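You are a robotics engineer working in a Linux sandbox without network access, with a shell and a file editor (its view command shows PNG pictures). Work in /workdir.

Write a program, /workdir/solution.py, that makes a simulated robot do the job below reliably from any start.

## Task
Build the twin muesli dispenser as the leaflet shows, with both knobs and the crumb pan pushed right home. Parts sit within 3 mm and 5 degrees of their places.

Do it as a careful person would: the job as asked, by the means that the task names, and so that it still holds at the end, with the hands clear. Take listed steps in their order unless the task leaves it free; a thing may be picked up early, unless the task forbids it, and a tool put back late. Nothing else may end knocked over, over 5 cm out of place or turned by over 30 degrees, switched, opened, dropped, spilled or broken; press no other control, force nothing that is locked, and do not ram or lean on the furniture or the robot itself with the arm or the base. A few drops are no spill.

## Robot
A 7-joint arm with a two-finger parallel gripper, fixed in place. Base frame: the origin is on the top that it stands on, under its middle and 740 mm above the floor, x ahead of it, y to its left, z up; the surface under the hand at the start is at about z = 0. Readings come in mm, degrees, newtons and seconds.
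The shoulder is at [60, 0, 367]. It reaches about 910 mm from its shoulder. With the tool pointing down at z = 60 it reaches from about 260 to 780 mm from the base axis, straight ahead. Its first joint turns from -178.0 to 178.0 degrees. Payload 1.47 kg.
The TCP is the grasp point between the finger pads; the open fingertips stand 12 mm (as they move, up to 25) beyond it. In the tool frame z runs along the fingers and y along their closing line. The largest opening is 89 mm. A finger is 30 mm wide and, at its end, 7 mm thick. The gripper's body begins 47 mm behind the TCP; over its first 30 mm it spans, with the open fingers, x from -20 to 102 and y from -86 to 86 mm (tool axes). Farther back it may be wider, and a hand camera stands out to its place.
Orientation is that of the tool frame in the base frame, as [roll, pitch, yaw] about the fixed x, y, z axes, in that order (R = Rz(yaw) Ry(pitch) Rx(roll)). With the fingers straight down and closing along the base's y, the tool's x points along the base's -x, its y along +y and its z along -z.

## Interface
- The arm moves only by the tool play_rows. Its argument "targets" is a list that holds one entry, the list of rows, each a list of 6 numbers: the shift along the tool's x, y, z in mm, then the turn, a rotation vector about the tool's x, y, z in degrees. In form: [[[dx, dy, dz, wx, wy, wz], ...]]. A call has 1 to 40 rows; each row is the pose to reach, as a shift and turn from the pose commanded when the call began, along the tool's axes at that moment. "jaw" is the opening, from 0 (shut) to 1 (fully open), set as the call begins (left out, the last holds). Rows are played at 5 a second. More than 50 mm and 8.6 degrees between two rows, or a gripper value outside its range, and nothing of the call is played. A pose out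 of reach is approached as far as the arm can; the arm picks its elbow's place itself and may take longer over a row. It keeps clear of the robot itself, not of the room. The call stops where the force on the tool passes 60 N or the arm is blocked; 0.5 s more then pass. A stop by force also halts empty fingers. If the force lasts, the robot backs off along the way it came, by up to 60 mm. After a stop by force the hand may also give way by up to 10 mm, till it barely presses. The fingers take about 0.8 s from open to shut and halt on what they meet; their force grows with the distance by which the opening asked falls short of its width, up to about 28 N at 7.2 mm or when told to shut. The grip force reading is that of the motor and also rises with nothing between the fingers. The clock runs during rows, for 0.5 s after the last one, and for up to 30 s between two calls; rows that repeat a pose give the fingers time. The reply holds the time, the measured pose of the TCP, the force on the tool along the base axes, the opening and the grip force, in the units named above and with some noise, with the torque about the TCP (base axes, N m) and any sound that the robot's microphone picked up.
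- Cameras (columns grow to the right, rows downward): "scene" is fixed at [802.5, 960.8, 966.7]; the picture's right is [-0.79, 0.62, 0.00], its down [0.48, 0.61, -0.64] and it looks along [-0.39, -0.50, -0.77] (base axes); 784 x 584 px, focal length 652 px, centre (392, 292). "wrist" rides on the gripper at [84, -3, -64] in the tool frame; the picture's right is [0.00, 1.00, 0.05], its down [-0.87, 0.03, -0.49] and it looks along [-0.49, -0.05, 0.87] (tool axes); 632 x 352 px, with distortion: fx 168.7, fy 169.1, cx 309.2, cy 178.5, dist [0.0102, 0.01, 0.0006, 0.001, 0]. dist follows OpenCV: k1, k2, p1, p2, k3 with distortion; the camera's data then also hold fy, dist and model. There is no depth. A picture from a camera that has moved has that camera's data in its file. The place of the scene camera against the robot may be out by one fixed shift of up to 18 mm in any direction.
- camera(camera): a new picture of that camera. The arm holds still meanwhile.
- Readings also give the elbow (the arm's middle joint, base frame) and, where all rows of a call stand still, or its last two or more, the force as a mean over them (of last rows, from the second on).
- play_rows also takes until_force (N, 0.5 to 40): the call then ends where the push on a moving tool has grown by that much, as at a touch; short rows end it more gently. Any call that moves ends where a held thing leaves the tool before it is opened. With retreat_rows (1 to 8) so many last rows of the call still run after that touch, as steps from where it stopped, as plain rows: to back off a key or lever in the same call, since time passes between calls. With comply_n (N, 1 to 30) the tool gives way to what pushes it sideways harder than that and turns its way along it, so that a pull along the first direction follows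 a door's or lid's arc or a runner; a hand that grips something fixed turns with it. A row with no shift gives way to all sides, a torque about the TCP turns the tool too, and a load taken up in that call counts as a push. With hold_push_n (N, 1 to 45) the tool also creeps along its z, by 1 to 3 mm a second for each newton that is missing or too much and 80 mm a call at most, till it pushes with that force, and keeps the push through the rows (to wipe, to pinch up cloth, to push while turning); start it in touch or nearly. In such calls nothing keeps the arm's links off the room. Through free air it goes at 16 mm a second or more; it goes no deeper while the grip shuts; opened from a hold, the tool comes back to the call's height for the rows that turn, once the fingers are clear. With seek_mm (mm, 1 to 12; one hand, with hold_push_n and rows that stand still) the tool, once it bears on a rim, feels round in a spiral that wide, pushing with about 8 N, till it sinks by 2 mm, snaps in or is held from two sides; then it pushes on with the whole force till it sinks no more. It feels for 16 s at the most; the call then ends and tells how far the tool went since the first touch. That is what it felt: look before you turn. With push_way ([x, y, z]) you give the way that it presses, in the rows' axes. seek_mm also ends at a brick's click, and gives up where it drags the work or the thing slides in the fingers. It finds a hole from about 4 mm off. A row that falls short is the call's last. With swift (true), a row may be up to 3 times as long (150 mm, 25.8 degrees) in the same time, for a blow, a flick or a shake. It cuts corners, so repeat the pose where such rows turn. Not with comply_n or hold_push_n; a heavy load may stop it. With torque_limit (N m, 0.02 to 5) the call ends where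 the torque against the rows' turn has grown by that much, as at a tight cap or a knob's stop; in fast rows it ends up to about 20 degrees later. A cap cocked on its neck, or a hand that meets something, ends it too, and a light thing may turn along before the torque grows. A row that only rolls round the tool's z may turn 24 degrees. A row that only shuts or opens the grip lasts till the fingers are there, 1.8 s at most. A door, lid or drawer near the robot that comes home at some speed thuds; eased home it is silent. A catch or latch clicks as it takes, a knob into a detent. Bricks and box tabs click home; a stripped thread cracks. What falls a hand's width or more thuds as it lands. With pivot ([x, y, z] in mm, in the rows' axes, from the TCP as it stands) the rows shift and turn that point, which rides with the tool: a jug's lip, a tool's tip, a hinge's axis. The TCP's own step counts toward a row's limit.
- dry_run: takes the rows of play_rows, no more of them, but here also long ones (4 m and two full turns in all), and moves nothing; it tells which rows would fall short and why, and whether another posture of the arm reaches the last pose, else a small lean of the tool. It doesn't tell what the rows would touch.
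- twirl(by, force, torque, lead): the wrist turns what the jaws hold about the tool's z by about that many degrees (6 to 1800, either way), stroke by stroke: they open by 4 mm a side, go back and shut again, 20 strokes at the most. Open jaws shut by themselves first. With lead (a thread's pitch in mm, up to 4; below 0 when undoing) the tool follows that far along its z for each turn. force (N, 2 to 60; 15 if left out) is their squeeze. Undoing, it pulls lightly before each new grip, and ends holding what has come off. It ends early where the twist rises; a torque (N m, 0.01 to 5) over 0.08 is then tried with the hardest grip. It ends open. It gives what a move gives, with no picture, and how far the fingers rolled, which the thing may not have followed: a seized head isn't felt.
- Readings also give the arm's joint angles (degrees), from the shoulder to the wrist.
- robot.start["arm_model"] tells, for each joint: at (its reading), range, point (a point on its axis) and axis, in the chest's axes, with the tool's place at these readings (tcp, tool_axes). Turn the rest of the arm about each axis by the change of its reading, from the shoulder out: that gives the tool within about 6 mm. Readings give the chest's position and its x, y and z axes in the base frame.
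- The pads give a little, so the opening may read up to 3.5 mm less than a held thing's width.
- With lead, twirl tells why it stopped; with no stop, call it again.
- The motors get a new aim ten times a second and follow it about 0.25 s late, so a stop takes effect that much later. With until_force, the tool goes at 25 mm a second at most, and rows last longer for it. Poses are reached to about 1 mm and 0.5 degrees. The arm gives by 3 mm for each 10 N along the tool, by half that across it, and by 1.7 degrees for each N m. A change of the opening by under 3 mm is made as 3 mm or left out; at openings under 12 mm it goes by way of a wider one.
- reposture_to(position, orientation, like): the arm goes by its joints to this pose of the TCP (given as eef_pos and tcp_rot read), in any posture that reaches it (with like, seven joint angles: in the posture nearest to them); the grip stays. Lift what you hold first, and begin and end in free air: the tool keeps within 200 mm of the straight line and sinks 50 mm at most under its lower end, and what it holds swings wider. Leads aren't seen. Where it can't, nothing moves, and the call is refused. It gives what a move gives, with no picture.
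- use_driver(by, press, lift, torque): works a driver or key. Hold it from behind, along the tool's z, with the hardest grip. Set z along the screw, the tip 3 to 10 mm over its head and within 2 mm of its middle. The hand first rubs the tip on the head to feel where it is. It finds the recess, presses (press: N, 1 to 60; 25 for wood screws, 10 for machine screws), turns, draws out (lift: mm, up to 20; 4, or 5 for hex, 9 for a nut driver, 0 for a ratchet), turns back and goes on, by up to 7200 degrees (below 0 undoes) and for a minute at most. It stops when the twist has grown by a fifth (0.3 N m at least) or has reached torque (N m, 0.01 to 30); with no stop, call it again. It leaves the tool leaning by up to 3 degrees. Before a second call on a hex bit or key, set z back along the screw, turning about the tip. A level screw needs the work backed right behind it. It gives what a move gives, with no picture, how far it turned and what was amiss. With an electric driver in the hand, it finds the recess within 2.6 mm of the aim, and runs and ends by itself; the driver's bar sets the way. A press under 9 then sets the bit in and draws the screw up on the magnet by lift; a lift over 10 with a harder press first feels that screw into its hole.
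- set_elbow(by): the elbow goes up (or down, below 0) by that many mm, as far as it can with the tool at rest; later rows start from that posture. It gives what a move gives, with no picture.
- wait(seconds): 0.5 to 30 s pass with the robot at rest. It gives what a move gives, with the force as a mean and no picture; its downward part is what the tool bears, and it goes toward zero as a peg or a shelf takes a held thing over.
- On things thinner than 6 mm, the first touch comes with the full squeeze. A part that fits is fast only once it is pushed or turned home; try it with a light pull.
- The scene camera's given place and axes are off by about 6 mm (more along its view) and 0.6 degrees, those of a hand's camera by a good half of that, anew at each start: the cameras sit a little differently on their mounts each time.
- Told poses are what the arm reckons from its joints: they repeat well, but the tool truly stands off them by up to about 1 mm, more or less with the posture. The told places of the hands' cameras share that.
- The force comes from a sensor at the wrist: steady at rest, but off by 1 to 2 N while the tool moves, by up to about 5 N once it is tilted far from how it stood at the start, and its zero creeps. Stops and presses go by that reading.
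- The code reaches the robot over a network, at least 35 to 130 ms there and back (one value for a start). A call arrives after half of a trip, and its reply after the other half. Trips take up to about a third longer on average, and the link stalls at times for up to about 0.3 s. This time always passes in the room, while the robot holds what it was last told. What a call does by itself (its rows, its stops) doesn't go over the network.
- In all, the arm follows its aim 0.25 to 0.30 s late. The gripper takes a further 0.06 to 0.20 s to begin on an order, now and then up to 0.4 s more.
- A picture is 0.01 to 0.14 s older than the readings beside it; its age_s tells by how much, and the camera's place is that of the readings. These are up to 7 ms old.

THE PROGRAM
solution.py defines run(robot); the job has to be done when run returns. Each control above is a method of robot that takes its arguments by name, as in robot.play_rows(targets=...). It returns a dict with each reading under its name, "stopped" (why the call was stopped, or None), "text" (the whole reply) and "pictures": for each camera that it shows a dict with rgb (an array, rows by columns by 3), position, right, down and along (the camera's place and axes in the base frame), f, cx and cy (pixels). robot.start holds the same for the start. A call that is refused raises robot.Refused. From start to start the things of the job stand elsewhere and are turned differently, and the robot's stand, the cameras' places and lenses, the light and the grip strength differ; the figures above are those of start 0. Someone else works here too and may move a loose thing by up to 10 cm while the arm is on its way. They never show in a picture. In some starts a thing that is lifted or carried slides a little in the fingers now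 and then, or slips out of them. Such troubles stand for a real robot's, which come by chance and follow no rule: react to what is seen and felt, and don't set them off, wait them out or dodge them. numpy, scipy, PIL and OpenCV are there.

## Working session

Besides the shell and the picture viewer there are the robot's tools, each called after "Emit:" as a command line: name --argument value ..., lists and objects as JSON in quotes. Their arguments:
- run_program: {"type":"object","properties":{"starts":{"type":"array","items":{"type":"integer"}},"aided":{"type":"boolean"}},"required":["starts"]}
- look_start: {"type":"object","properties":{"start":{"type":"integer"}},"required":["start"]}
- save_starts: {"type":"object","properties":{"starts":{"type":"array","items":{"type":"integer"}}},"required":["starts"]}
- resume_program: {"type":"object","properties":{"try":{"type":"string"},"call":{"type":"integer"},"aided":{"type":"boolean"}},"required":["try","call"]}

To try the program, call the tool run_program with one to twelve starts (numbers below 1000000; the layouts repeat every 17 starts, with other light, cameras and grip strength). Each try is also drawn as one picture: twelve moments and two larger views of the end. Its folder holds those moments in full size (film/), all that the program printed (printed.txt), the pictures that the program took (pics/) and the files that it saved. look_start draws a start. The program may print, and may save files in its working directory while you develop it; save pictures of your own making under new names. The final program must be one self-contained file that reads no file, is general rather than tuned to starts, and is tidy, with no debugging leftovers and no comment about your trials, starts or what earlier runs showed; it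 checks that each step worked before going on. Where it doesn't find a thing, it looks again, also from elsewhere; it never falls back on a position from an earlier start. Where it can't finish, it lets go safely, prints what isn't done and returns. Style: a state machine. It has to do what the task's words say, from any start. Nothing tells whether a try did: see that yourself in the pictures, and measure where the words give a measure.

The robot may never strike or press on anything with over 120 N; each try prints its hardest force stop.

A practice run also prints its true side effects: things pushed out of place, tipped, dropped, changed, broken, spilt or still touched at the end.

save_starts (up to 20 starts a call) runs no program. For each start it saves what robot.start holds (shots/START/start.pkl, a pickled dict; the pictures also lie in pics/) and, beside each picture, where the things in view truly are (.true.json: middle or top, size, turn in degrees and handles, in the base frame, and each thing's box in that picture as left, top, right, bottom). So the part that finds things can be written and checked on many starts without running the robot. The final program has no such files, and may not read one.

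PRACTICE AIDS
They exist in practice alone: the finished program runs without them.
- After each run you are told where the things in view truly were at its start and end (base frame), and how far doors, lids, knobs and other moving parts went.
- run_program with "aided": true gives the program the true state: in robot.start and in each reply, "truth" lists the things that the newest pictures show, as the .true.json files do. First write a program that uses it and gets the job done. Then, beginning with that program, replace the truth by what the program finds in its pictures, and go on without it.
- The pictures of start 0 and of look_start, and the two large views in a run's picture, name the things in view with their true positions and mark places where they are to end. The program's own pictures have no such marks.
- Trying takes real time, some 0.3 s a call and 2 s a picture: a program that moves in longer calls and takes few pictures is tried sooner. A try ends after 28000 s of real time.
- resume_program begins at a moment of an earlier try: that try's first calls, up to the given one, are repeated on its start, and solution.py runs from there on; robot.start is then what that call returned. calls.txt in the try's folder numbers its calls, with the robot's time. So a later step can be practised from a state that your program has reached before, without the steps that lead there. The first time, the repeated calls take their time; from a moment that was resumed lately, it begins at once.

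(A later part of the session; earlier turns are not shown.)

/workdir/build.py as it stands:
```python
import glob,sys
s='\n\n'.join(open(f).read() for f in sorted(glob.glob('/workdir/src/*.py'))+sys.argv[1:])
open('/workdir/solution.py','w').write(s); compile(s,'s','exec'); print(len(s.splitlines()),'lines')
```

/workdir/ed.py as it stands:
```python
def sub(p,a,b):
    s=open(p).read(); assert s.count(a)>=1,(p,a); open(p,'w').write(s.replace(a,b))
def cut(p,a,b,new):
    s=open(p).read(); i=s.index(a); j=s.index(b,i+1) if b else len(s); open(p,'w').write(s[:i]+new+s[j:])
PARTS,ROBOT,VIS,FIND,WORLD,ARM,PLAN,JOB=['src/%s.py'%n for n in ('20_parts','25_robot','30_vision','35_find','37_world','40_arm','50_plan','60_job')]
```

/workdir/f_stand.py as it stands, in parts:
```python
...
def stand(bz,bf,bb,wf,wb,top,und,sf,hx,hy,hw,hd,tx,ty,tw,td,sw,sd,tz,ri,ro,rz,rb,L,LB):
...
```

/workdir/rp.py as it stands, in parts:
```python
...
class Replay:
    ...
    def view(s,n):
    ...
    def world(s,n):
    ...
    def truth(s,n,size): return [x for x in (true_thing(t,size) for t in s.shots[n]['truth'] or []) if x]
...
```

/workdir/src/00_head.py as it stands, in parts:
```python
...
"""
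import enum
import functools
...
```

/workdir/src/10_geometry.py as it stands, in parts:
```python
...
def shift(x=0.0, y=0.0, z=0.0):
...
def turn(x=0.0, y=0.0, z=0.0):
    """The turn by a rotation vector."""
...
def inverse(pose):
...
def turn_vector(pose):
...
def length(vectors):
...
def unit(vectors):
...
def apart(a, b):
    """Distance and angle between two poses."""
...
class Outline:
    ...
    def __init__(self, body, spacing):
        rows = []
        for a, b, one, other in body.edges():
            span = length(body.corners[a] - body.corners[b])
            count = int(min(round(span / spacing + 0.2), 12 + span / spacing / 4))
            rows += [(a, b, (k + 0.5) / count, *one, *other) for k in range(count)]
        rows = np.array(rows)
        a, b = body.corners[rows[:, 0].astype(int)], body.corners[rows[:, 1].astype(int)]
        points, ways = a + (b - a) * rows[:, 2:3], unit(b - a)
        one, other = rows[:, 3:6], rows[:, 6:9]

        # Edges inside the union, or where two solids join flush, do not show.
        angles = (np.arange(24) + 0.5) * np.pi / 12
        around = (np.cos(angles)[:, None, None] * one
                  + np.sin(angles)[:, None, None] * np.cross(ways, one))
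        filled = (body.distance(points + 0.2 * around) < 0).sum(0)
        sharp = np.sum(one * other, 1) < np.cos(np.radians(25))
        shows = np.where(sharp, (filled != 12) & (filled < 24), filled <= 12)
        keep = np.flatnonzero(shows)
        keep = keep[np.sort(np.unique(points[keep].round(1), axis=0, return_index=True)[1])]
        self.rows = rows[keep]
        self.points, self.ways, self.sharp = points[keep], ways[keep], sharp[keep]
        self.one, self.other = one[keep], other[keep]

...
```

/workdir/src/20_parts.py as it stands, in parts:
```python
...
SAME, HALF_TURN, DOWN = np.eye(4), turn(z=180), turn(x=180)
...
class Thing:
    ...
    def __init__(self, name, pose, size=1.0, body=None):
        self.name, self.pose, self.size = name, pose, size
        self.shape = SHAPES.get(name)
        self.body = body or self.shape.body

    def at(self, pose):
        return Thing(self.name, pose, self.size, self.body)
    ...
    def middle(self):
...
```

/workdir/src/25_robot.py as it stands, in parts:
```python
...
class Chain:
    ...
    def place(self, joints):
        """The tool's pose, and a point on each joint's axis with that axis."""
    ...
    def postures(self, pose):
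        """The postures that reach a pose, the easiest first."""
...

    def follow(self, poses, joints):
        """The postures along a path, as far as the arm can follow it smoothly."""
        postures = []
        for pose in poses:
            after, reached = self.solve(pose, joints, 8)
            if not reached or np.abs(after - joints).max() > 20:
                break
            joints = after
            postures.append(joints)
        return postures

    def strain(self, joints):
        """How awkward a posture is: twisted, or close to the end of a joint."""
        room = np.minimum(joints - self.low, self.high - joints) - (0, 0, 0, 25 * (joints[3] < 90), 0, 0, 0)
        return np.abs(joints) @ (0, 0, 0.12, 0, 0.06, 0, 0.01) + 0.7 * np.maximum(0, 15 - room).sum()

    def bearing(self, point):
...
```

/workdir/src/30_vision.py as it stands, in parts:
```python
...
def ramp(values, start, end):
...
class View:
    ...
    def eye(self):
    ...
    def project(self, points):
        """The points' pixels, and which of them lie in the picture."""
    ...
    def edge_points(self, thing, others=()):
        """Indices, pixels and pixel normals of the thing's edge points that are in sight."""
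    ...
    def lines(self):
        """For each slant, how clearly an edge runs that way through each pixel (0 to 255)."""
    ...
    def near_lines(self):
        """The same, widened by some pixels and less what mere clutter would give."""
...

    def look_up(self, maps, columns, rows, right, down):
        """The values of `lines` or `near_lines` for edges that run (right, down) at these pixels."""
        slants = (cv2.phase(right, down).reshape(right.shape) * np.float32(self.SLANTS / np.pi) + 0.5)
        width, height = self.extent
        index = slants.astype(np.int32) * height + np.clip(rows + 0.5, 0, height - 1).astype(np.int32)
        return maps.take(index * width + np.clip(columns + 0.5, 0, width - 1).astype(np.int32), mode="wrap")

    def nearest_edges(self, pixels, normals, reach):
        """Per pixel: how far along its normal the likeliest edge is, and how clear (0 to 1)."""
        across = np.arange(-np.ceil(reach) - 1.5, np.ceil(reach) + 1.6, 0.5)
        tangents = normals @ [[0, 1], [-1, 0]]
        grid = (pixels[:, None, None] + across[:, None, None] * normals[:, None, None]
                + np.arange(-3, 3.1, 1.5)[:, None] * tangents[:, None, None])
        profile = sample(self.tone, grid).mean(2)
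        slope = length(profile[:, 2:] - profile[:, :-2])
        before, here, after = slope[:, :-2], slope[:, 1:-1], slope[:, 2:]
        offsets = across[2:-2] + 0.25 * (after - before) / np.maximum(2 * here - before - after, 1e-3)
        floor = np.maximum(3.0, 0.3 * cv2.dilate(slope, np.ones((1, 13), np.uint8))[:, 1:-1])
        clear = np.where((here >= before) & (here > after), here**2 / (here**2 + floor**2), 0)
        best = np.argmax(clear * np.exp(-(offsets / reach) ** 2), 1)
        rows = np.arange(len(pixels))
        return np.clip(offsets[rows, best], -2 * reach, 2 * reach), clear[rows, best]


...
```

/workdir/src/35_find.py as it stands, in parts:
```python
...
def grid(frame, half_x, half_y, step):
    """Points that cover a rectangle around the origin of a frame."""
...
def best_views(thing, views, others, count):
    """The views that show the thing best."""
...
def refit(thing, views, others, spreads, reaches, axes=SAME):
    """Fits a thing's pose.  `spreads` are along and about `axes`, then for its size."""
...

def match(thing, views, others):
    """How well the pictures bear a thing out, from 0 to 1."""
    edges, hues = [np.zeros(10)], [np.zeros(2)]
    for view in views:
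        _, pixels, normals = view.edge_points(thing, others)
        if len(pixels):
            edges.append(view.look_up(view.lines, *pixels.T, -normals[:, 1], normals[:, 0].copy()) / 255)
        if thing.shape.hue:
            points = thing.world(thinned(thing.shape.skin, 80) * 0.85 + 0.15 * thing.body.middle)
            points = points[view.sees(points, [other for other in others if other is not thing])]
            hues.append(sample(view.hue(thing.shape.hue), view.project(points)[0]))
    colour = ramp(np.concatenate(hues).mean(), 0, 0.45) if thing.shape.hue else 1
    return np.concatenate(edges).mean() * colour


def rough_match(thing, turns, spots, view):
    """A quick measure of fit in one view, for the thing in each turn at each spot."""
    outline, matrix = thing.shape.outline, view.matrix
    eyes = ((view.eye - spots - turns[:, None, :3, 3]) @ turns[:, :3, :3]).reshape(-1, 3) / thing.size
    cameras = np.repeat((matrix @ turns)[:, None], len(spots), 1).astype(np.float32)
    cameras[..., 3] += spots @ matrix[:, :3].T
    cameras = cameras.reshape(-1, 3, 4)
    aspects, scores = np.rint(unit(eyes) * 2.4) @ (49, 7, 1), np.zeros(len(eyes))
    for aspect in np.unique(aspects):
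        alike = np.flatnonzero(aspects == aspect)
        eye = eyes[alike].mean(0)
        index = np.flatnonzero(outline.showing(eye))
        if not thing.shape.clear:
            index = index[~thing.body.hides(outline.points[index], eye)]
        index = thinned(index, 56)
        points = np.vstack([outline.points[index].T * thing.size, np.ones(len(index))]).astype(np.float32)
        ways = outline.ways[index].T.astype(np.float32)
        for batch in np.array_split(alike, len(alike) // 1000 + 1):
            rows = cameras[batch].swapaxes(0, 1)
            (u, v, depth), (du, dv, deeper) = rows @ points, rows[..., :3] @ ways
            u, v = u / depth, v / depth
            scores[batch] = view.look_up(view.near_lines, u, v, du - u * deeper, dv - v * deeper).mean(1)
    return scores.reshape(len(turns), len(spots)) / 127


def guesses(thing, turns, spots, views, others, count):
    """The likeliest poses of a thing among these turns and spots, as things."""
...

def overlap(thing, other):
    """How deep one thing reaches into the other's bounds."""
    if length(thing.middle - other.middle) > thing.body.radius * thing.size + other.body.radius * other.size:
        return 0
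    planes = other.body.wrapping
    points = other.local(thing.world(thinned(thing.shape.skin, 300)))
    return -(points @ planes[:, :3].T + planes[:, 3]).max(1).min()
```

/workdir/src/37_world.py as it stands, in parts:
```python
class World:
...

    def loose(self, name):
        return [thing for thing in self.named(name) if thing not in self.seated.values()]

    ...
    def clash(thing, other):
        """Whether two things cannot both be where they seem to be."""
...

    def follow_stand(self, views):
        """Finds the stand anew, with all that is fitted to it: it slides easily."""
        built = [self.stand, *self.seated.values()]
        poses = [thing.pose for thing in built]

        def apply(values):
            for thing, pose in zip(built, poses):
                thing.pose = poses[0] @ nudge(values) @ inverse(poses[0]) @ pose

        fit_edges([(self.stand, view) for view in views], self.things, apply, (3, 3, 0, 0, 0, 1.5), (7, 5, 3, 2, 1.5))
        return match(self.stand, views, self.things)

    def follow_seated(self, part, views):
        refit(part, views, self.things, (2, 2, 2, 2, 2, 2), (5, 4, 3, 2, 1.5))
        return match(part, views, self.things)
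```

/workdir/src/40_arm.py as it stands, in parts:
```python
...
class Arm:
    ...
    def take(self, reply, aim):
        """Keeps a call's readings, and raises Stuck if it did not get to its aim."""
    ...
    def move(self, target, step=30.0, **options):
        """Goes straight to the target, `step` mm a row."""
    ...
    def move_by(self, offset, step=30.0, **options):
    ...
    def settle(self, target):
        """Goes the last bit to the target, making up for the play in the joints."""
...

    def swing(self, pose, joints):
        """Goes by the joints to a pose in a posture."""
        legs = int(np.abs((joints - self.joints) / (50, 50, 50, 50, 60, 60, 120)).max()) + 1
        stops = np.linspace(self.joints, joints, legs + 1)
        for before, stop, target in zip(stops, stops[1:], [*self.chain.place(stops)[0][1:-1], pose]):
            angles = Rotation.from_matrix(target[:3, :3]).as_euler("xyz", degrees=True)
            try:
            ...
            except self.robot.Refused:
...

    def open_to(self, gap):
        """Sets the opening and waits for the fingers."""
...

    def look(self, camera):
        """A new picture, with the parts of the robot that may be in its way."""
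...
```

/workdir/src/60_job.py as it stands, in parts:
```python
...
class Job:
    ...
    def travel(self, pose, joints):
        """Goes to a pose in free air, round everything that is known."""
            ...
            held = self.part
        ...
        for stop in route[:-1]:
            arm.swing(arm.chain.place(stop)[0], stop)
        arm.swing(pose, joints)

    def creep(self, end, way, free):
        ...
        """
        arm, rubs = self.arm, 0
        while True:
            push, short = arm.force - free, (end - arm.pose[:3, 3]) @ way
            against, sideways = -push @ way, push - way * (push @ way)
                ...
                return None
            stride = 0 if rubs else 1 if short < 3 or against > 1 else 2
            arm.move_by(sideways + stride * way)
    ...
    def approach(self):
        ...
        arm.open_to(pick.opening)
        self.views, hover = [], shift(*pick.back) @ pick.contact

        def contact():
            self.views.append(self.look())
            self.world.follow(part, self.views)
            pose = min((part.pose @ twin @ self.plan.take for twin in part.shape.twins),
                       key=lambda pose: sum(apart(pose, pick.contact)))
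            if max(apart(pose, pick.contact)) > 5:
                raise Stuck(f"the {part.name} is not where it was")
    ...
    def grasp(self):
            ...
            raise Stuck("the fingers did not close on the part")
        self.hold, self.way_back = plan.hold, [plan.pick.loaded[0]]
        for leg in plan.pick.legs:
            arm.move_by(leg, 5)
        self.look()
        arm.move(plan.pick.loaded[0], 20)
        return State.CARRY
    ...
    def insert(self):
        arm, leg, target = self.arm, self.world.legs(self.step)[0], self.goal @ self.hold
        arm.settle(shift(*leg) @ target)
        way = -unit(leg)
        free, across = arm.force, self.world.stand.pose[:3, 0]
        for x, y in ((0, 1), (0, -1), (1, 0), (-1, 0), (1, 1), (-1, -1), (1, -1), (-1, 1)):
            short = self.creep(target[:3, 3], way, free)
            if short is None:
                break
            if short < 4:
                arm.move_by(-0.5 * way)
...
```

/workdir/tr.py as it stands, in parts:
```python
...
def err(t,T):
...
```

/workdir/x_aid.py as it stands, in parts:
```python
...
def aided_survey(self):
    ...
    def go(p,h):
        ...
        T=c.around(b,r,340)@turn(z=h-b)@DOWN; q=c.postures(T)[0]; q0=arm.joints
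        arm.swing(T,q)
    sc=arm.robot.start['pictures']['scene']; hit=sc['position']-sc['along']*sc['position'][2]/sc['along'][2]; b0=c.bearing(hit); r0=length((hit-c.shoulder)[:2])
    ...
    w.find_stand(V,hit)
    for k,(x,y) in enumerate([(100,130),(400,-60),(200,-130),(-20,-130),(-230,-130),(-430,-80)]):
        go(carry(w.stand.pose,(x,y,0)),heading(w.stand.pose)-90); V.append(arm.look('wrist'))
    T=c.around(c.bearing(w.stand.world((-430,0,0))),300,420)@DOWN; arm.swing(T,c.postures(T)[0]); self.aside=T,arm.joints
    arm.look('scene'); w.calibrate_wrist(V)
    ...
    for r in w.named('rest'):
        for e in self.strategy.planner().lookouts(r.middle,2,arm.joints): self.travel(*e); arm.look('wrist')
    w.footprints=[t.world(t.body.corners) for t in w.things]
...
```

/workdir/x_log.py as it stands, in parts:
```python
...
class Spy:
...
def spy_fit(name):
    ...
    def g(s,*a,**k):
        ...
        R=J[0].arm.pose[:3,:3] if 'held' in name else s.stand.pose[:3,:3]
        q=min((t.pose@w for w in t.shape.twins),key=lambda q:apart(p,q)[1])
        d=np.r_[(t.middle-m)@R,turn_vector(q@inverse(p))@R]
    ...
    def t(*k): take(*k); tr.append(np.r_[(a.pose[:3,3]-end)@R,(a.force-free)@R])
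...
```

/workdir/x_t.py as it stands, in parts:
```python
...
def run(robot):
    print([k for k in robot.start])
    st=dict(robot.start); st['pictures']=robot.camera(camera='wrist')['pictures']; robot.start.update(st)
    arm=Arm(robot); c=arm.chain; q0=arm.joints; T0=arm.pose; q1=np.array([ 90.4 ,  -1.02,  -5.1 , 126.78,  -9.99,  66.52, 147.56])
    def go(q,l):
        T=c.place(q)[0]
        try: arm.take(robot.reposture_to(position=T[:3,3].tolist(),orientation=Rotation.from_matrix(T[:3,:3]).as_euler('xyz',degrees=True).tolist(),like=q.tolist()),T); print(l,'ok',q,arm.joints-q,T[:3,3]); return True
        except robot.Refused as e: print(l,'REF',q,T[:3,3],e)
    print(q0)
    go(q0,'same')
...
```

Emit:
resume_program --try "015_start2" --call 285

```text
start 2: the program ran to its end; ended at 381 s after 17 calls; force stops 0; side effects: mu chute a is still touched; picture: runs/017_start2/film.png
truly, at the start (base frame, mm): crumb pan middle [302.0, 413.0, 16.0], turned 124.0 degrees; muesli tag middle [227.0, 635.0, 26.0], turned -48.0 degrees; chute middle [236.0, 115.0, 44.0], turned 133.0 degrees; paddle wheel middle [329.0, 169.0, 18.0], turned 107.0 degrees; portion knob middle [537.0, -15.0, 20.0], turned 166.0 degrees; hopper middle [270.0, 3.0, 79.0], turned -58.0 degrees; hopper lid middle [448.0, 197.0, 15.0], turned 131.0 degrees; granola tag middle [475.0, 15.0, 26.0], turned -21.0 degrees; chute middle [22.0, 480.0, 44.0], turned -62.0 degrees; paddle wheel middle [111.0, 603.0, 18.0], turned 139.0 degrees; portion knob middle [274.0, 591.0, 20.0], turned 138.0 degrees; hopper middle [-45.0, 632.0, 70.0], turned 138.0 degrees; hopper lid middle [99.0, 753.0, 15.0], turned -86.0 degrees; parts rest middle [490.0, 1.0, 10.0],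 turned 161.0 degrees; hopper holder middle [270.0, 3.0, 10.0], turned 122.0 degrees; dispenser stand middle [172.0, 335.0, 65.0], turned 123.0 degrees
truly, at the end (base frame, mm): crumb pan middle [168.0, 333.0, 26.0], turned 123.0 degrees; muesli tag middle [258.0, 245.0, 141.0], turned 123.0 degrees; chute middle [301.0, 160.0, 224.0], turned 133.0 degrees; paddle wheel middle [329.0, 169.0, 18.0], turned 107.0 degrees; portion knob middle [537.0, -15.0, 20.0], turned 166.0 degrees; hopper middle [270.0, 3.0, 79.0], turned -58.0 degrees; hopper lid middle [448.0, 197.0, 15.0], turned 131.0 degrees; granola tag middle [125.0, 452.0, 141.0], turned -57.0 degrees; chute middle [199.0, 276.0, 141.0], turned 123.0 degrees; paddle wheel middle [111.0, 603.0, 18.0], turned 139.0 degrees; portion knob middle [274.0, 591.0, 20.0], turned 138.0 degrees; hopper middle [-45.0, 632.0, 70.0], turned 138.0 degrees; hopper lid middle [99.0, 753.0, 15.0], turned -86.0 degrees; dispenser stand middle [172.0, 336.0, 65.0], turned 123.0 degrees; hopper holder middle [270.0, 3.0, 10.0], turned 122.0 degrees; parts rest middle [490.0, 1.0, 10.0], turned 161.0 degrees
['stopped', 'text', 'clock', 'eef_pos', 'tcp_rot', 'force', 'wrist_torque', 'finger_gap', 'grip_force', 'joint angles', 'elbow', "joints allow a turn about the tool's z of", 'chest position', 'chest axes', 'pictures', 'arm_model']
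[ 49. -15.   6. 146. 164. -54. -68.]
same ok [ 49. -15.   6. 146. 164. -54. -68.] [0. 0. 0. 0. 0. 0. 0.] [232. 119. 268.]
0.1 ok [ 53. -14.   5. 144. 146. -42. -47.] [-1.  0.  1.  0. -0. -0.  1.] [313. 168. 279.]
back ok [ 49. -15.   6. 146. 164. -54. -68.] [ 1.  0. -0. -0. -0. -0.  1.] [232. 119. 268.]
0.33 REF [ 63. -11.   2. 140. 106. -14.   3.] [372. 363. 342.] it found no way there; nothing moved
0.5 REF [ 70.  -8.   0. 136.  77.   6.  40.] [285. 486. 366.] it found no way there; nothing moved
0.67 REF [ 77.  -6.  -1. 133.  47.  27.  76.] [162. 517. 340.] it found no way there; nothing moved
1 REF [ 90.  -1.  -5. 127. -10.  67. 148.] [126. 390. 269.] it found no way there; nothing moved
20 [ 49. -11.   5. 142. 162. -53. -68.]
third REF [ 63.  -8.   2. 137. 105. -13.   4.] [382. 375. 342.] it found no way there; nothing moved
all REF [ 90.  -1.  -5. 127. -10.  67. 148.] [126. 390. 269.] it found no way there; nothing moved
40 [ 48.  -8.   4. 139. 162. -53. -69.]
third REF [ 62.  -5.   1. 135. 104. -13.   3.] [393. 382. 341.] it found no way there; nothing moved
all REF [ 90.  -1.  -5. 127. -10.  67. 148.] [126. 390. 269.] it found no way there; nothing moved
80 [ 47.  -1.   3. 131. 161. -54. -71.]
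third REF [ 62.  -1.   0. 129. 104. -14.   2.] [416. 398. 345.] it found no way there; nothing moved
all REF [ 90.  -1.  -5. 127. -10.  67. 148.] [126. 390. 269.] it found no way there; nothing moved
```

```bash
cd /workdir && python3 - <<'E'
from ed import *
cut('x_t.py',"    print(q0)",None,'''    for f in (.05,.1,.15,.2,.25,.3,.35,.4,.45,.5,.6,.7,.8,1):
        q=q0+(q1-q0)*f; R=c.place(q)[0]@inverse(T0)
        go(q,f"{f} tilt {np.degrees(np.arccos(R[2,2])):.0f}")
    q2=arm.joints
    for a in (20,25,30,35,40,50):
        if go(q2-np.array([0,0,0,0,0,a,0]),a): go(q2,'b')
''')
sub('x_t.py',"    print([k for k in robot.start])\n","")
sub('x_t.py',"'ok',q,arm.joints-q,T[:3,3]","'ok'")
sub('x_t.py',"'REF',q,T[:3,3],e","'REF'")
E
python3 build.py x_t.py
```

```text
1708 lines
```

Emit:
resume_program --try "015_start2" --call 285

```text
start 2: the program ran to its end; ended at 407 s after 27 calls; force stops 0; side effects: mu chute a is still touched; picture: runs/018_start2/film.png
truly, at the start (base frame, mm): crumb pan middle [302.0, 413.0, 16.0], turned 124.0 degrees; muesli tag middle [227.0, 635.0, 26.0], turned -48.0 degrees; chute middle [236.0, 115.0, 44.0], turned 133.0 degrees; paddle wheel middle [329.0, 169.0, 18.0], turned 107.0 degrees; portion knob middle [537.0, -15.0, 20.0], turned 166.0 degrees; hopper middle [270.0, 3.0, 79.0], turned -58.0 degrees; hopper lid middle [448.0, 197.0, 15.0], turned 131.0 degrees; granola tag middle [475.0, 15.0, 26.0], turned -21.0 degrees; chute middle [22.0, 480.0, 44.0], turned -62.0 degrees; paddle wheel middle [111.0, 603.0, 18.0], turned 139.0 degrees; portion knob middle [274.0, 591.0, 20.0], turned 138.0 degrees; hopper middle [-45.0, 632.0, 70.0], turned 138.0 degrees; hopper lid middle [99.0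, 753.0, 15.0], turned -86.0 degrees; parts rest middle [490.0, 1.0, 10.0], turned 161.0 degrees; hopper holder middle [270.0, 3.0, 10.0], turned 122.0 degrees; dispenser stand middle [172.0, 335.0, 65.0], turned 123.0 degrees
truly, at the end (base frame, mm): crumb pan middle [168.0, 333.0, 26.0], turned 123.0 degrees; muesli tag middle [258.0, 245.0, 141.0], turned 123.0 degrees; chute middle [127.0, 386.0, 222.0], turned 122.0 degrees; paddle wheel middle [329.0, 169.0, 18.0], turned 107.0 degrees; portion knob middle [537.0, -15.0, 20.0], turned 166.0 degrees; hopper middle [270.0, 3.0, 79.0], turned -58.0 degrees; hopper lid middle [448.0, 197.0, 15.0], turned 131.0 degrees; granola tag middle [125.0, 452.0, 141.0], turned -57.0 degrees; chute middle [199.0, 276.0, 141.0], turned 123.0 degrees; paddle wheel middle [111.0, 603.0, 18.0], turned 139.0 degrees; portion knob middle [274.0, 591.0, 20.0], turned 138.0 degrees; hopper middle [-45.0, 632.0, 70.0], turned 138.0 degrees; hopper lid middle [99.0, 753.0, 15.0], turned -86.0 degrees; dispenser stand middle [172.0, 336.0, 65.0], turned 123.0 degrees; parts rest middle [248.0, 617.0, 10.0], turned 138.0 degrees; hopper holder middle [-106.0, 593.0, 10.0], turned -45.0 degrees
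0.05 tilt 10 ok
0.1 tilt 20 ok
0.15 tilt 29 ok
0.2 tilt 36 ok
0.25 tilt 43 ok
0.3 tilt 49 ok
0.35 tilt 54 ok
0.4 tilt 57 ok
0.45 tilt 59 ok
0.5 tilt 60 ok
0.6 tilt 57 ok
0.7 tilt 49 ok
0.8 tilt 36 ok
1 tilt 0 ok
20 ok
b ok
25 ok
b ok
30 ok
b ok
35 ok
b ok
40 ok
b ok
50 ok
b ok
```

```bash
cd /workdir && python3 - <<'E'
from ed import *
cut(ARM,'    def swing','    def open_to','''    def swing(self, joints, pose=None):
        """Goes by the joints to a posture, in legs that are short enough to be foreseen."""
        pose = self.chain.place(joints)[0] if pose is None else pose
        stops, last = [(joints, pose)], self.joints
        while stops:
            joints, pose = stops[-1]
            stride = np.abs((joints - last) / (55, 55, 55, 55, 60, 60, 130)).max()
            if stride < 1:
                angles = Rotation.from_matrix(pose[:3, :3]).as_euler("xyz", degrees=True)
                try:
                    self.take(self.robot.reposture_to(position=pose[:3, 3].tolist(),
                                                      orientation=angles.tolist(), like=joints.tolist()), pose)
                    last = stops.pop()[0]
                    continue
                except self.robot.Refused:
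                    if stride < 0.15:
                        self.move(pose)
                        last = stops.pop()[0]
                        continue
            halfway = (joints + last) / 2
            stops.append((halfway, self.chain.place(halfway)[0]))

''')
sub(JOB,'arm.swing(arm.chain.place(stop)[0], stop)','arm.swing(stop)')
sub(JOB,'arm.swing(pose, joints)','arm.swing(joints, pose)')
sub(ROBOT,'''        return np.abs(joints) @ (0, 0, 0.12, 0, 0.06, 0, 0.01) + 0.7 * np.maximum(0, 15 - room).sum()''','''        return (np.abs(joints) @ (0, 0, 0.12, 0, 0.06, 0, 0.01) + 15 * (abs(joints[4]) > 100)
                + 0.7 * np.maximum(0, 15 - room).sum())''')
# known edges
G='src/10_geometry.py'
sub(G,"rows += [(a, b, (k + 0.5) / count, *one, *other) for k in range(count)]","rows += [(a, b, (k + 0.5) / count, *one, *other, span / count) for k in range(count)]")
sub(G,"        self.rows = rows[keep]\n","")
sub(G,"self.one, self.other = one[keep], other[keep]","self.one, self.other, self.spans = one[keep], other[keep], rows[keep, 9]")
sub('src/00_head.py',"import enum","import copy\nimport enum")
cut(VIS,'    def look_up','    def nearest_edges','''    def cells(self, columns, rows, right, down):
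        """The flat indices into `lines` for edges that run (right, down) at these pixels."""
        slants = cv2.phase(right, down).reshape(right.shape) * np.float32(self.SLANTS / np.pi) + 0.5
        width, height = self.extent
        index = slants.astype(np.int32) % self.SLANTS * height + np.clip(rows + 0.5, 0, height - 1).astype(np.int32)
        return index * width + np.clip(columns + 0.5, 0, width - 1).astype(np.int32)

    def without(self, things):
        """A copy in which the edges of these things count for little."""
        known = np.zeros(self.lines.shape, np.uint8)
        for thing in things:
            index, _, normals = self.edge_points(thing, things)
            if len(index):
                outline, share = thing.shape.outline, np.linspace(-0.5, 0.5, 15)[:, None, None]
                points = outline.points[index] + share * outline.ways[index] * outline.spans[index, None]
                columns, rows = np.moveaxis(self.project(thing.world(points))[0], -1, 0)
                known.put(self.cells(columns, rows, -normals[:, 1], normals[:, 0].copy()), 1)
        known |= np.roll(known, 1, 0) | np.roll(known, -1, 0)
        known = np.array([cv2.dilate(layer, np.ones((3, 3), np.uint8)) for layer in known], bool)
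        rest = copy.copy(self)
        rest.lines = np.where(known, np.minimum(self.lines, 70), self.lines)
        rest.near_lines = np.where(known, np.minimum(self.near_lines, 15), self.near_lines)
        return rest

''')
sub(FIND,"view.look_up(view.lines, *pixels.T, -normals[:, 1], normals[:, 0].copy())","view.lines.take(view.cells(*pixels.T, -normals[:, 1], normals[:, 0].copy()))")
sub(FIND,"view.look_up(view.near_lines, u, v, du - u * deeper, dv - v * deeper)","view.near_lines.take(view.cells(u, v, du - u * deeper, dv - v * deeper))")
sub(FIND,"def match(thing, views, others):","def match(thing, views, others, by_colour=True):")
sub(FIND,"ramp(np.concatenate(hues).mean(), 0, 0.45) if thing.shape.hue else 1","ramp(np.concatenate(hues).mean(), 0, 0.45) if thing.shape.hue and by_colour else 1")
sub(PARTS,'''        self.body = body or self.shape.body
''','''        self.body = body or self.shape.body
        self.views = []  # the best pictures of it at this place
''')
cut(WORLD,'    def follow(self','    def follow_stand','''    def follow(self, thing, view):
        """Finds a loose thing anew, at its place or where it was moved to.  Tells how well it shows."""
        others = self.others(thing)
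        fresh, pivot = [view.without(others)], shift(*thing.middle[:2])
        thing.views = best_views(thing, thing.views, others, 3) + [view]
        refit(thing, thing.views, others, (3, 3, 0, 0, 0, 3), (4, 3, 2, 1.5))
        score = match(thing, [view], others, by_colour=False)
        turns = [turn(z=angle) @ inverse(pivot) @ thing.pose
                 for angle in np.arange(0, 360, 480 / (thing.body.radius + 10))]
        best, bar = thing, max(score + 0.1, self.LIKELY)
        for guess in guesses(thing, turns, grid(pivot, 112, 112, 4), fresh, others, 5):
            refit(guess, fresh, others, (4, 4, 0, 0, 0, 4), (5, 4, 3, 2, 1.5))
            if (max(mismatch(guess, thing.pose)) > 8 and match(guess, fresh, others) > bar
                    and not any(self.clash(guess, other) for other in others)):
                best, guess.views = guess, [view]
                score = bar = match(guess, fresh, others)
        thing.pose, thing.views = best.pose, best.views
        return score

    def follow_held(self, part, view):
        """Finds out whether the part has slid or swung between the pads.  Tells how well it shows."""
        tool, others = view.robot_parts[0].pose, self.others(part)
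        pads = tool @ shift(z=15) @ turn(y=np.degrees(np.arctan2(-tool[2, 0], -tool[2, 2])))
        turns = [pads @ turn(y=angle) @ inverse(pads) @ part.pose for angle in range(-30, 31, 3)]
        spots = np.arange(-12, 20)[:, None] * pads[:3, 2]
        spreads, found = (0.1, 0.05, 2, 0.1, 1.5, 3 if part.name == "lid" else 0.1), []
        for k, guess in enumerate([part.at(part.pose), *guesses(part, turns, spots, [view], [], 2)]):
            refit(guess, [view], others, spreads, (5, 4, 3, 2, 1.5), pads)
            found.append((match(guess, [view], others, by_colour=False) - 0.06 * (k > 0), guess))
        score, best = max(found, key=lambda entry: entry[0])
        self.seen = best.pose  # DEV
        if score > self.LIKELY and max(mismatch(best, part.pose)) > 1.3:
            part.pose = best.pose
        return score

''')
sub(WORLD,'    def loose(self','''    def others(self, thing):
        return [other for other in self.things if other is not thing]

    def loose(self''')
sub(FIND,'def overlap(','''def nearest_twin(thing, pose):
    """Of the poses in which the thing looks as it does, the one that is turned most like this one."""
    return min((thing.pose @ twin for twin in thing.shape.twins), key=lambda twin: apart(twin, pose)[1])


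def mismatch(thing, pose):
    """Distance and angle by which the thing is off a pose."""
    return length(thing.middle - thing.at(pose).middle), apart(nearest_twin(thing, pose), pose)[1]


def overlap(''')
sub(JOB,'''            self.views.append(self.look())
            self.world.follow(part, self.views)
            pose = min((part.pose @ twin @ self.plan.take for twin in part.shape.twins),
                       key=lambda pose: sum(apart(pose, pick.contact)))
''','''            self.world.follow(part, self.look())
            pose = part.pose @ self.plan.take
''')
sub(JOB,"self.views, hover = [], shift","hover = shift")
sub(JOB,'''        self.hold, self.way_back = plan.hold, [plan.pick.loaded[0]]
''','''        # The pads centre and square the part, but leave it as it is in their own plane.
        off = inverse(self.part.pose @ plan.take) @ arm.pose
        self.hold = plan.hold @ shift(*off[:3, 3] * (1, 0, 1)) @ turn(y=turn_vector(off)[1])
        self.part.views, self.way_back = [], [plan.pick.loaded[0]]
''')
sub(JOB,'''            arm.move_by(leg, 5)
        self.look()
''','''            arm.move_by(leg, 6)
''')
sub(JOB,"arm, rubs = self.arm, 0\n","arm, rubs = self.arm, 0\n        guided = (end - arm.pose[:3, 3]) @ way - 14\n")
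sub(JOB,"stride = 0 if rubs else 1 if short < 3 or against > 1 else 2","stride = 0 if rubs else 1 if against > 1 else np.clip(short - 1, 1.2, 12 if short < guided else 2.2)")
sub(JOB,'''            if short is None:
                break
            if short < 4:''','''            if short is None and self.part.name != "knob":
                break
            if short is None or short < 4:''')
sub(JOB,"arm.settle(shift(*leg) @ target)\n        way = -unit(leg)\n","way = -unit(leg)\n        arm.settle(shift(*leg + 3 * way) @ target)\n")
sub(WORLD,"return match(part, views, self.things)","return match(part, views, self.things, by_colour=False)")
sub('x_aid.py','arm.swing(T,q)','arm.swing(q,T)')
sub('x_aid.py','arm.swing(T,c.postures(T)[0])','arm.swing(c.postures(T)[0],T)')
sub('x_aid.py','''    for k,(x,y) in''','''    for a in (-110,0,110):
        p=w.stand.world((-30,-40,0)); T=shift(p[0],p[1],235)@turn(z=c.bearing(p)+a)@DOWN; arm.swing(c.postures(T)[0],T); V.append(arm.look('wrist'))
    for k,(x,y) in''')
sub('x_aid.py',"self.travel(*e); arm.look('wrist')","self.travel(*e); V.append(arm.look('wrist'))\n    for t in w.things: t.views=best_views(t,V,w.things,3)")
sub('x_log.py',"        q=min((t.pose@w","        if 'held' in name: t=t.at(s.seen)\n        q=min((t.pose@w")
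E
python3 build.py x_aid.py x_log.py; export OMP_NUM_THREADS=1 OPENBLAS_NUM_THREADS=1; cat > t.py <<'E'
from rp import *
R=Replay('015_start2')
for n,x in R.shots.items():
    if x['state']=='approach' and 100<n<170 or x['hold'] is not None and n>400:
        w,p=R.world(n); T=R.truth(n,p.size); v=R.view(n); t=time.time()
        p.pose=nearest_twin(min((x for x in T if x.name==p.name),key=lambda x:length(x.middle-p.middle)),p.pose)
        if x['hold'] is None: p.views=[R.view(k) for k in (24,26,29,32)]; s=w.follow(p,v)
        else: s=w.follow_held(p,v); p.pose=w.seen
        print(n,p.name,round(s,2),*err(p,T),round(time.time()-t,1))
print(R.arm.chain.postures(shift(200,330,235)@turn(z=67)@DOWN)[0])
E
python3 t.py
```

```text
1856 lines
126 granola tag 0.59 [0.79 0.61 0.  ] 0.5008211315194225 0.2
130 granola tag 0.65 [0.81 0.63 0.  ] 0.4366609574393535 0.2
132 granola tag 0.74 [0.74 0.51 0.  ] 0.42167707965702733 0.2
137 granola tag 0.64 [0.81 0.58 0.  ] 0.572903519670612 0.2
142 granola tag 0.25 [0.78 0.62 0.  ] 0.4329350221509352 0.2
144 granola tag 0.66 [0.71 0.58 0.  ] 0.323937613163473 0.2
150 granola tag 0.48 [0.62 0.51 0.  ] 0.19048967844627535 0.2
157 granola tag 0.68 [0.82 0.6  0.  ] 0.5068849771221489 0.2
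159 granola tag 0.71 [0.77 0.61 0.  ] 0.2437219937078405 0.2
165 granola tag 0.6 [0.61 0.5  0.  ] 0.25297260128689214 0.2
407 wheel 0.37 [ 0.01 -0.   -0.08] 0.4767617730595695 0.1
410 wheel 0.41 [ 0.01 -0.    0.37] 0.02327947298206391 0.1
412 wheel 0.42 [ 0.01 -0.01  0.07] 0.19791265812739997 0.1
472 knob 0.4 [ 0.01 -0.   -0.34] 0.708529977850505 0.1
476 knob 0.44 [-0.    0.01  0.17] 0.1358397897652606 0.1
478 knob 0.58 [-0.   -0.   -0.48] 0.08650103736719672 0.1
518 knob 0.43 [-0.    0.    0.01] 0.1062627854964902 0.1
[ 67.   -13.55  -0.   147.57  -0.    45.98   0.01]
```

Emit:
run_program --starts '[0,5,7]' --aided true

```text
start 0: the program ran to its end; ended at 41 s after 34 calls; force stops 0; side effects: none; picture: runs/019_start0/film.png
truly, at the start (base frame, mm): crumb pan middle [487.0, 317.0, 18.0], turned 94.0 degrees; muesli tag middle [508.0, 535.0, 29.0], turned -99.0 degrees; chute middle [187.0, 66.0, 48.0], turned 81.0 degrees; paddle wheel middle [311.0, 96.0, 20.0], turned 88.0 degrees; portion knob middle [404.0, -4.0, 22.0], turned -13.0 degrees; hopper middle [279.0, -138.0, 76.0], turned 178.0 degrees; hopper lid middle [491.0, 124.0, 16.0], turned -84.0 degrees; granola tag middle [454.0, -48.0, 29.0], turned 166.0 degrees; chute middle [151.0, 374.0, 48.0], turned -112.0 degrees; paddle wheel middle [370.0, 565.0, 20.0], turned 113.0 degrees; portion knob middle [471.0, 473.0, 22.0], turned 86.0 degrees; hopper middle [363.0, 784.0, 76.0], turned 178.0 degrees; hopper lid middle [526.0, 645.0, 16.0], turned 0.0 degrees; dispenser stand middle [300.0, 313.0, 70.0], turned 84.0 degrees
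truly, at the end (base frame, mm): crumb pan middle [487.0, 317.0, 18.0], turned 94.0 degrees; muesli tag middle [508.0, 535.0, 29.0], turned -99.0 degrees; chute middle [187.0, 66.0, 48.0], turned 81.0 degrees; paddle wheel middle [311.0, 96.0, 20.0], turned 88.0 degrees; portion knob middle [404.0, -4.0, 22.0], turned -13.0 degrees; hopper middle [279.0, -138.0, 76.0], turned 178.0 degrees; hopper lid middle [491.0, 124.0, 16.0], turned -84.0 degrees; granola tag middle [454.0, -48.0, 29.0], turned 166.0 degrees; chute middle [151.0, 374.0, 48.0], turned -112.0 degrees; paddle wheel middle [370.0, 565.0, 20.0], turned 113.0 degrees; portion knob middle [471.0, 473.0, 22.0], turned 86.0 degrees; hopper middle [363.0, 784.0, 76.0], turned 178.0 degrees; hopper lid middle [526.0, 645.0, 16.0], turned 0.0 degrees; hopper holder middle [291.0, -22.0, 11.0], turned 82.0 degrees
#27 survey>None  
SURVEY: there is no clear way
#28 recover>SEAR  
#28 search>None  
SEARCH: there is no clear way
#29 recover>SEAR  
#29 search>None  
SEARCH: there is no clear way
#30 recover>SEAR  
#30 search>None  
SEARCH: there is no clear way
#31 recover>SEAR  
#31 search>None  
SEARCH: there is no clear way
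#32 recover>SEAR  
#32 search>None  
SEARCH: there is no clear way
#33 recover>SEAR  
#33 search>None  
SEARCH: there is no clear way
#34 recover>FINI  
#34 finish>DONE

start 5: the program did not end by itself; ended at 745 s after 550 calls; force stops 0; side effects: mu hopper b is still touched; picture: runs/019_start5/film.png
truly, at the start (base frame, mm): crumb pan middle [417.0, -303.0, 17.0], turned 35.0 degrees; muesli tag middle [281.0, -413.0, 28.0], turned 39.0 degrees; chute middle [42.0, -213.0, 46.0], turned -15.0 degrees; paddle wheel middle [114.0, -275.0, 19.0], turned 71.0 degrees; portion knob middle [231.0, -445.0, 21.0], turned 30.0 degrees; hopper middle [-38.0, -331.0, 82.0], turned -154.0 degrees; hopper lid middle [28.0, -509.0, 16.0], turned -13.0 degrees; granola tag middle [650.0, -171.0, 28.0], turned -126.0 degrees; chute middle [313.0, 5.0, 46.0], turned -119.0 degrees; paddle wheel middle [537.0, -108.0, 19.0], turned 42.0 degrees; portion knob middle [602.0, -209.0, 21.0], turned 45.0 degrees; hopper middle [527.0, 93.0, 74.0], turned -67.0 degrees; hopper lid middle [807.0, -18.0, 16.0], turned 38.0 degrees; leaflet middle [466.0, 299.0, 139.0], turned 34.0 degrees; dispenser stand middle [318.0, -154.0, 68.0], turned 34.0 degrees; hopper holder middle [613.0, 12.0, 11.0], turned 64.0 degrees
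truly, at the end (base frame, mm): crumb pan middle [314.0, -150.0, 27.0], turned 34.0 degrees; muesli tag middle [224.0, -245.0, 146.0], turned 34.0 degrees; chute middle [256.0, -183.0, 147.0], turned 34.0 degrees; paddle wheel middle [367.0, -107.0, 153.0], turned -146.0 degrees; portion knob middle [263.0, -195.0, 153.0], turned 34.0 degrees; hopper middle [-38.0, -331.0, 82.0], turned -154.0 degrees; hopper lid middle [28.0, -509.0, 16.0], turned -13.0 degrees; granola tag middle [438.0, -104.0, 146.0], turned 34.0 degrees; chute middle [368.0, -108.0, 147.0], turned -146.0 degrees; paddle wheel middle [254.0, -182.0, 153.0], turned 34.0 degrees; portion knob middle [376.0, -120.0, 153.0], turned 34.0 degrees; hopper middle [370.0, -104.0, 319.0], turned 33.0 degrees; hopper lid middle [807.0, -18.0, 16.0], turned 38.0 degrees; dispenser stand middle [317.0, -154.0, 68.0], turned 34.0 degrees
] seated[0.7,-1.5,-0.1,0.4,-1.5,-0.1|41]
#308 choose>APPR == left wheel cost 32 w56 lean 0,0 
#319 approach>GRAS  whee[-0.4,-1.3,0.8|40] whee[0.1,-0.4,0.3|37] whee[-0.1,0.4,0.2|43]
#322 grasp>CARR gap 55.7 
#327 carry>INSE  held[0,0.1,-0.4|47] stand[-2.8,0.1,0.2|54] held[0,0.4,1.0|59] stand[2.1,0.1,0|56]
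#344 insert>RELE off 0,0,1.9 creep(1.9 Fmax 0.3,0.9,6.0)
#348 release>CHEC  
#349 check>CHOO  stand[0.8,-0.2,-0.2|55] seated[0.6,0.2,-0.1,0.2,-1.5,0|61]
#349 choose>APPR == right knob cost 17 w31 lean 0,0 
#361 approach>GRAS  knob[-0.7,-1.1,-0.1|38] knob[0,0,-0.2|49] knob[-0.1,-0.1,-0.2|52]
#364 grasp>CARR gap 31.7 
#368 carry>INSE  held[0,0.5,-0.2|46] stand[-0.2,1.1,0|51] held[0,0.1,-0.5|41] stand[0,0,0|52]
#389 insert>RELE off 0.4,2.0,1.4 creep(-1.9 Fmax 0.7,3.0,2.6)
#393 release>PUSH  
#405 push>CHEC  stand[0.1,0.5,0.3|55] creep(-1.7 Fmax 0.8,2.8,0.5)
#406 check>CHOO  stand[0.4,-0.3,-0.3|56] seated[-0.4,0.2,1.1,-1.1,0.1,0.9|47]
#406 choose>APPR == left knob cost 25 w31 lean 0,0 
#414 approach>GRAS  knob[-0.2,-0.9,0|50] knob[-0.4,0,-0.2|67] knob[-0.3,-0.1,-0.1|65]
#417 grasp>CARR gap 32.0 
#421 carry>INSE  held[0.3,1.9,3.0|43] stand[0.1,-0.1,-0.1|55] held[0,0.2,-0.4|47] stand[0.1,0.2,0.1|53]
#438 insert>RELE off 0.4,-0.4,2.1 creep(0.4 Fmax 1.0,2.6,2.4)
#442 release>PUSH  
#453 push>CHEC  stand[0.3,0.4,-0.1|54] creep(-0.7 Fmax 0.4,2.6,0.5)
#454 check>CHOO  stand[0.9,0.3,-0.4|36] seated[0.4,0,0.6,-1.0,0.1,1.4|51]
#454 choose>APPR == right hopper cost 1 w3 lean 0,0 
#466 approach>GRAS  hopp[0.9,-0.8,-0.4|33] hopp[0.3,-0.1,0.1|29] hopp[0,-0.1,0.1|22]
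#469 grasp>CARR gap 2.9 
#473 carry>INSE  held[0,0.1,0.6|25] stand[-2.5,0.4,-1.1|25] held[0,0.1,0.3|25] stand[1.1,2.0,-0.7|16]
#531 insert>None off 3.8,4.0,19 creep(16 Fmax 0.2,2.1,4.4) creep(16 Fmax 0.7,2.1,4.3) creep(16 Fmax 0.8,0.6,2.9) creep(16 Fmax 0.9,1.5,4.5) creep(16 Fmax 0.4,1.2,3.6) creep(16 Fmax 0.9,1.6,3.9) creep(16 Fmax 0.4,1.6,4.9) creep(16 Fmax 0.2,0.6,2.9)
INSERT: the part does not go in
#534 recover>CARR  held[0,0.6,-0.4|26]
#538 carry>INSE  held[0,0.7,-0.4|25] stand[0.9,0.7,1.0|6] held[0,1.7,-0.2|33] stand[20,17,-0.8|4]
#539 insert>None off -1206,-888,22 
INSERT: the arm fell short
#542 recover>CARR  held[0,0.1,0.1|30]
    #545 play_rows  {'out of reach, approached as far as the arm can': 'row 37 (row 37: the arm is stretched; short by 12.0 mm and 0.0 degrees)'} F [-0.3, -0.3, -2.7]
#545 carry>None  held[0,0.3,0|30] stand[50,40,0|5]
CARRY: the arm fell short
#548 recover>CARR  held[0,0.4,0|31]

start 7: the program ran to its end; ended at 42 s after 35 calls; force stops 0; side effects: none; picture: runs/019_start7/film.png
truly, at the start (base frame, mm): crumb pan middle [528.0, 56.0, 14.0], turned 76.0 degrees; muesli tag middle [549.0, 300.0, 24.0], turned 71.0 degrees; chute middle [208.0, -152.0, 42.0], turned 18.0 degrees; paddle wheel middle [338.0, -112.0, 17.0], turned 73.0 degrees; portion knob middle [410.0, -160.0, 18.0], turned 75.0 degrees; hopper middle [153.0, -251.0, 77.0], turned 81.0 degrees; hopper lid middle [344.0, -367.0, 13.0], turned -115.0 degrees; granola tag middle [458.0, -115.0, 24.0], turned 68.0 degrees; chute middle [297.0, 310.0, 42.0], turned -150.0 degrees; paddle wheel middle [404.0, 323.0, 17.0], turned 86.0 degrees; portion knob middle [515.0, 256.0, 18.0], turned 69.0 degrees; hopper middle [386.0, 561.0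, 69.0], turned 70.0 degrees; hopper lid middle [549.0, 484.0, 13.0], turned 169.0 degrees; dispenser stand middle [332.0, 92.0, 63.0], turned 75.0 degrees; parts rest middle [544.0, 284.0, 8.0], turned 64.0 degrees
truly, at the end (base frame, mm): crumb pan middle [528.0, 56.0, 14.0], turned 76.0 degrees; muesli tag middle [549.0, 300.0, 24.0], turned 71.0 degrees; chute middle [208.0, -152.0, 42.0], turned 18.0 degrees; paddle wheel middle [338.0, -112.0, 17.0], turned 73.0 degrees; portion knob middle [410.0, -160.0, 18.0], turned 75.0 degrees; hopper middle [153.0, -251.0, 77.0], turned 81.0 degrees; hopper lid middle [344.0, -367.0, 13.0], turned -115.0 degrees; granola tag middle [458.0, -115.0, 24.0], turned 68.0 degrees; chute middle [297.0, 310.0, 42.0], turned -150.0 degrees; paddle wheel middle [404.0, 323.0, 17.0], turned 86.0 degrees; portion knob middle [515.0, 256.0, 18.0], turned 69.0 degrees; hopper middle [386.0, 561.0, 69.0], turned 70.0 degrees; hopper lid middle [549.0, 484.0, 13.0], turned 169.0 degrees; hopper holder middle [153.0, -251.0, 8.0], turned 81.0 degrees
#28 survey>None  
SURVEY: there is no clear way
#29 recover>SEAR  
#29 search>None  
SEARCH: there is no clear way
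#30 recover>SEAR  
#30 search>None  
SEARCH: there is no clear way
#31 recover>SEAR  
#31 search>None  
SEARCH: there is no clear way
#32 recover>SEAR  
#32 search>None  
SEARCH: there is no clear way
#33 recover>SEAR  
#33 search>None  
SEARCH: there is no clear way
#34 recover>SEAR  
#34 search>None  
SEARCH: there is no clear way
#35 recover>FINI  
#35 finish>DONE
```

```bash
cd /workdir && sed -n '1,/#308/p' runs/019_start5/printed.txt | grep -v 'release\|grasp>' | cut -c1-150; tail -3 runs/019_start5/printed.txt;  export OMP_NUM_THREADS=1 OPENBLAS_NUM_THREADS=1; cat > t_held.py <<'E'
from rp import *
# true in-hand offsets and stand errors
for run in sys.argv[1:]:
    R=Replay(run)
    for n,x in R.shots.items():
        if x['state']=='carry':
            w,p=R.world(n); T=R.truth(n,p.size); e,a=err(p,T); s,b=err(w.stand,T); S=w.stand.pose[:3,:3]
            print(n,x['step'],'held',(e@x['pose'][:3,:3]).round(1),round(a,1),'stand',(s@S).round(1),'rel',((e-s)@S).round(1),'orth %.0e'%abs(S@S.T-np.eye(3)).max())
E
python3 t_held.py 019_start5 | awk 'NR%2==0' | head -11
```

```text
#36 survey>CHOO  
#36 choose>APPR == crumb pan cost 9 w4 lean 0,0 
#46 approach>GRAS  pan[-0.5,-0.9,0.2|38] pan[0,-0.5,0|51] pan[0,0.2,0|54]
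#54 carry>INSE  held[0,0.6,0|55] stand[-0.5,1.2,-0.5|65] held[0,0.3,-0.3|64] stand[0.4,-0.4,0.1|17]
#63 insert>RELE off -0.3,1.0,3.3 creep(3.2 Fmax 0.4,0.4,2.9)
#76 push>CHEC  stand[0,-0.1,0.3|43] creep(1.5 Fmax 0.1,2.3,0.6)
#77 check>CHOO  stand[0,-0.2,0|39] seated[-0.6,0.2,1.7,0.3,0,-0.1|39]
#77 choose>APPR == muesli tag cost 7 w4 lean 0,0 
#88 approach>GRAS  mues[0.1,-0.6,0.7|64] mues[0,-0.1,-0.2|68] mues[-0.4,0.1,0.2|51]
#95 carry>INSE  held[-2.1,2.2,-12|67] stand[0.5,-1.2,-0.1|57] held[0.9,11,15|65] stand[0,0.1,-0.1|58]
#112 insert>RELE off 0.1,-0.1,-3.1 creep(-3.1 Fmax 3.0,1.8,5.0)
#117 check>CHOO  stand[-0.6,-0.1,0.1|54] seated[-0.3,0.3,0.3,0.9,-0.3,0.1|62]
#117 choose>APPR == granola tag cost 2 w4 lean 0,0 
#129 approach>GRAS  gran[-1.0,-1.9,0.3|40] gran[0,0.1,-0.2|69] gran[-0.1,0.1,-0.2|46]
#137 carry>INSE  held[0,1.1,-0.1|62] stand[-1.3,0.5,0.1|55] held[0,1.1,0.1|60] stand[-0.2,0,0|54]
#164 insert>RELE off 1.0,-0.1,2.2 creep(13 Fmax 1.6,0.4,2.8) creep(14 Fmax 0.6,0.4,3.4) creep(2.2 Fmax 1.6,1.1,5.6)
#169 check>CHOO  stand[0.2,0.4,-0.1|51] seated[0,-0.2,-0.3,0.6,-0.1,0|46]
#169 choose>APPR == right chute cost 8 w56 lean 0,0 
#177 approach>GRAS  chut[1.8,-0.2,-0.5|43] chut[-0.1,0.1,-0.1|47] chut[-0.3,-0.2,0|29]
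#184 carry>INSE  held[0,0.5,0.2|36] stand[0.5,0.1,0.1|54] held[0,0.1,-0.6|37] stand[0,0,0|56]
#198 insert>RELE off 0.1,0,1.6 creep(1.6 Fmax 0.8,1.0,4.6)
#203 check>CHOO  stand[0.3,0.3,0|59] seated[1.1,1.0,-0.8,-0.1,-0.4,-0.6|50]
#203 choose>APPR == left chute cost 29 w46 lean 15,15 
#216 approach>GRAS  chut[1.7,1.8,-0.7|48] chut[0.5,0.4,0.3|45] chut[0.2,0,0.1|24]
#228 carry>INSE  held[-1.3,4.9,-0.2|44] stand[0,-1.0,0.1|54] held[0.1,-0.3,0|50] stand[-0.1,0.1,0|51]
#242 insert>RELE off 0.6,-0.6,0.5 creep(0.5 Fmax 1.6,0.5,2.9)
#247 check>CHOO  stand[0.1,-0.3,-0.1|53] seated[1.3,-0.3,-1.0,-0.8,-0.4,0.2|67]
#247 choose>APPR == right wheel cost 8 w56 lean 0,0 
#263 approach>GRAS  whee[-0.2,-0.7,-0.3|62] whee[-0.4,-0.1,-0.1|75] whee[-0.2,0.1,-0.2|55]
#274 carry>INSE  held[0,0.5,0.3|41] stand[0,0.6,-0.1|60] held[0,0.4,0.5|50] stand[0,0,0.1|51]
#303 insert>RELE off 0.1,1.5,1.7 creep(62 Fmax 0.3,0.5,2.4) creep(62 Fmax 0.1,0.4,2.9) creep(1.7 Fmax 0.7,0.9,5.3)
#308 check>CHOO  stand[-0.2,-0.2,-0.1|48] seated[0.7,-1.5,-0.1,0.4,-1.5,-0.1|41]
#545 carry>None  held[0,0.3,0|30] stand[50,40,0|5]
CARRY: the arm fell short
#548 recover>CARR  held[0,0.4,0|31]Traceback (most recent call last):
  File "/workdir/t_held.py", line 4, in <module>
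    R=Replay(run)
  File "/workdir/rp.py", line 5, in __init__
    s.L=pickle.load(open(f'{run}/log.pkl','rb')); s.r=Fake(); s.r.start=s.L['start']; s.arm=Arm(s.r); s.shots={x['n']:x for x in s.L['shots']}
                    ~~~~^^^^^^^^^^^^^^^^^^^^^^^
FileNotFoundError: [Errno 2] No such file or directory: 'runs/019_start5/log.pkl'
```

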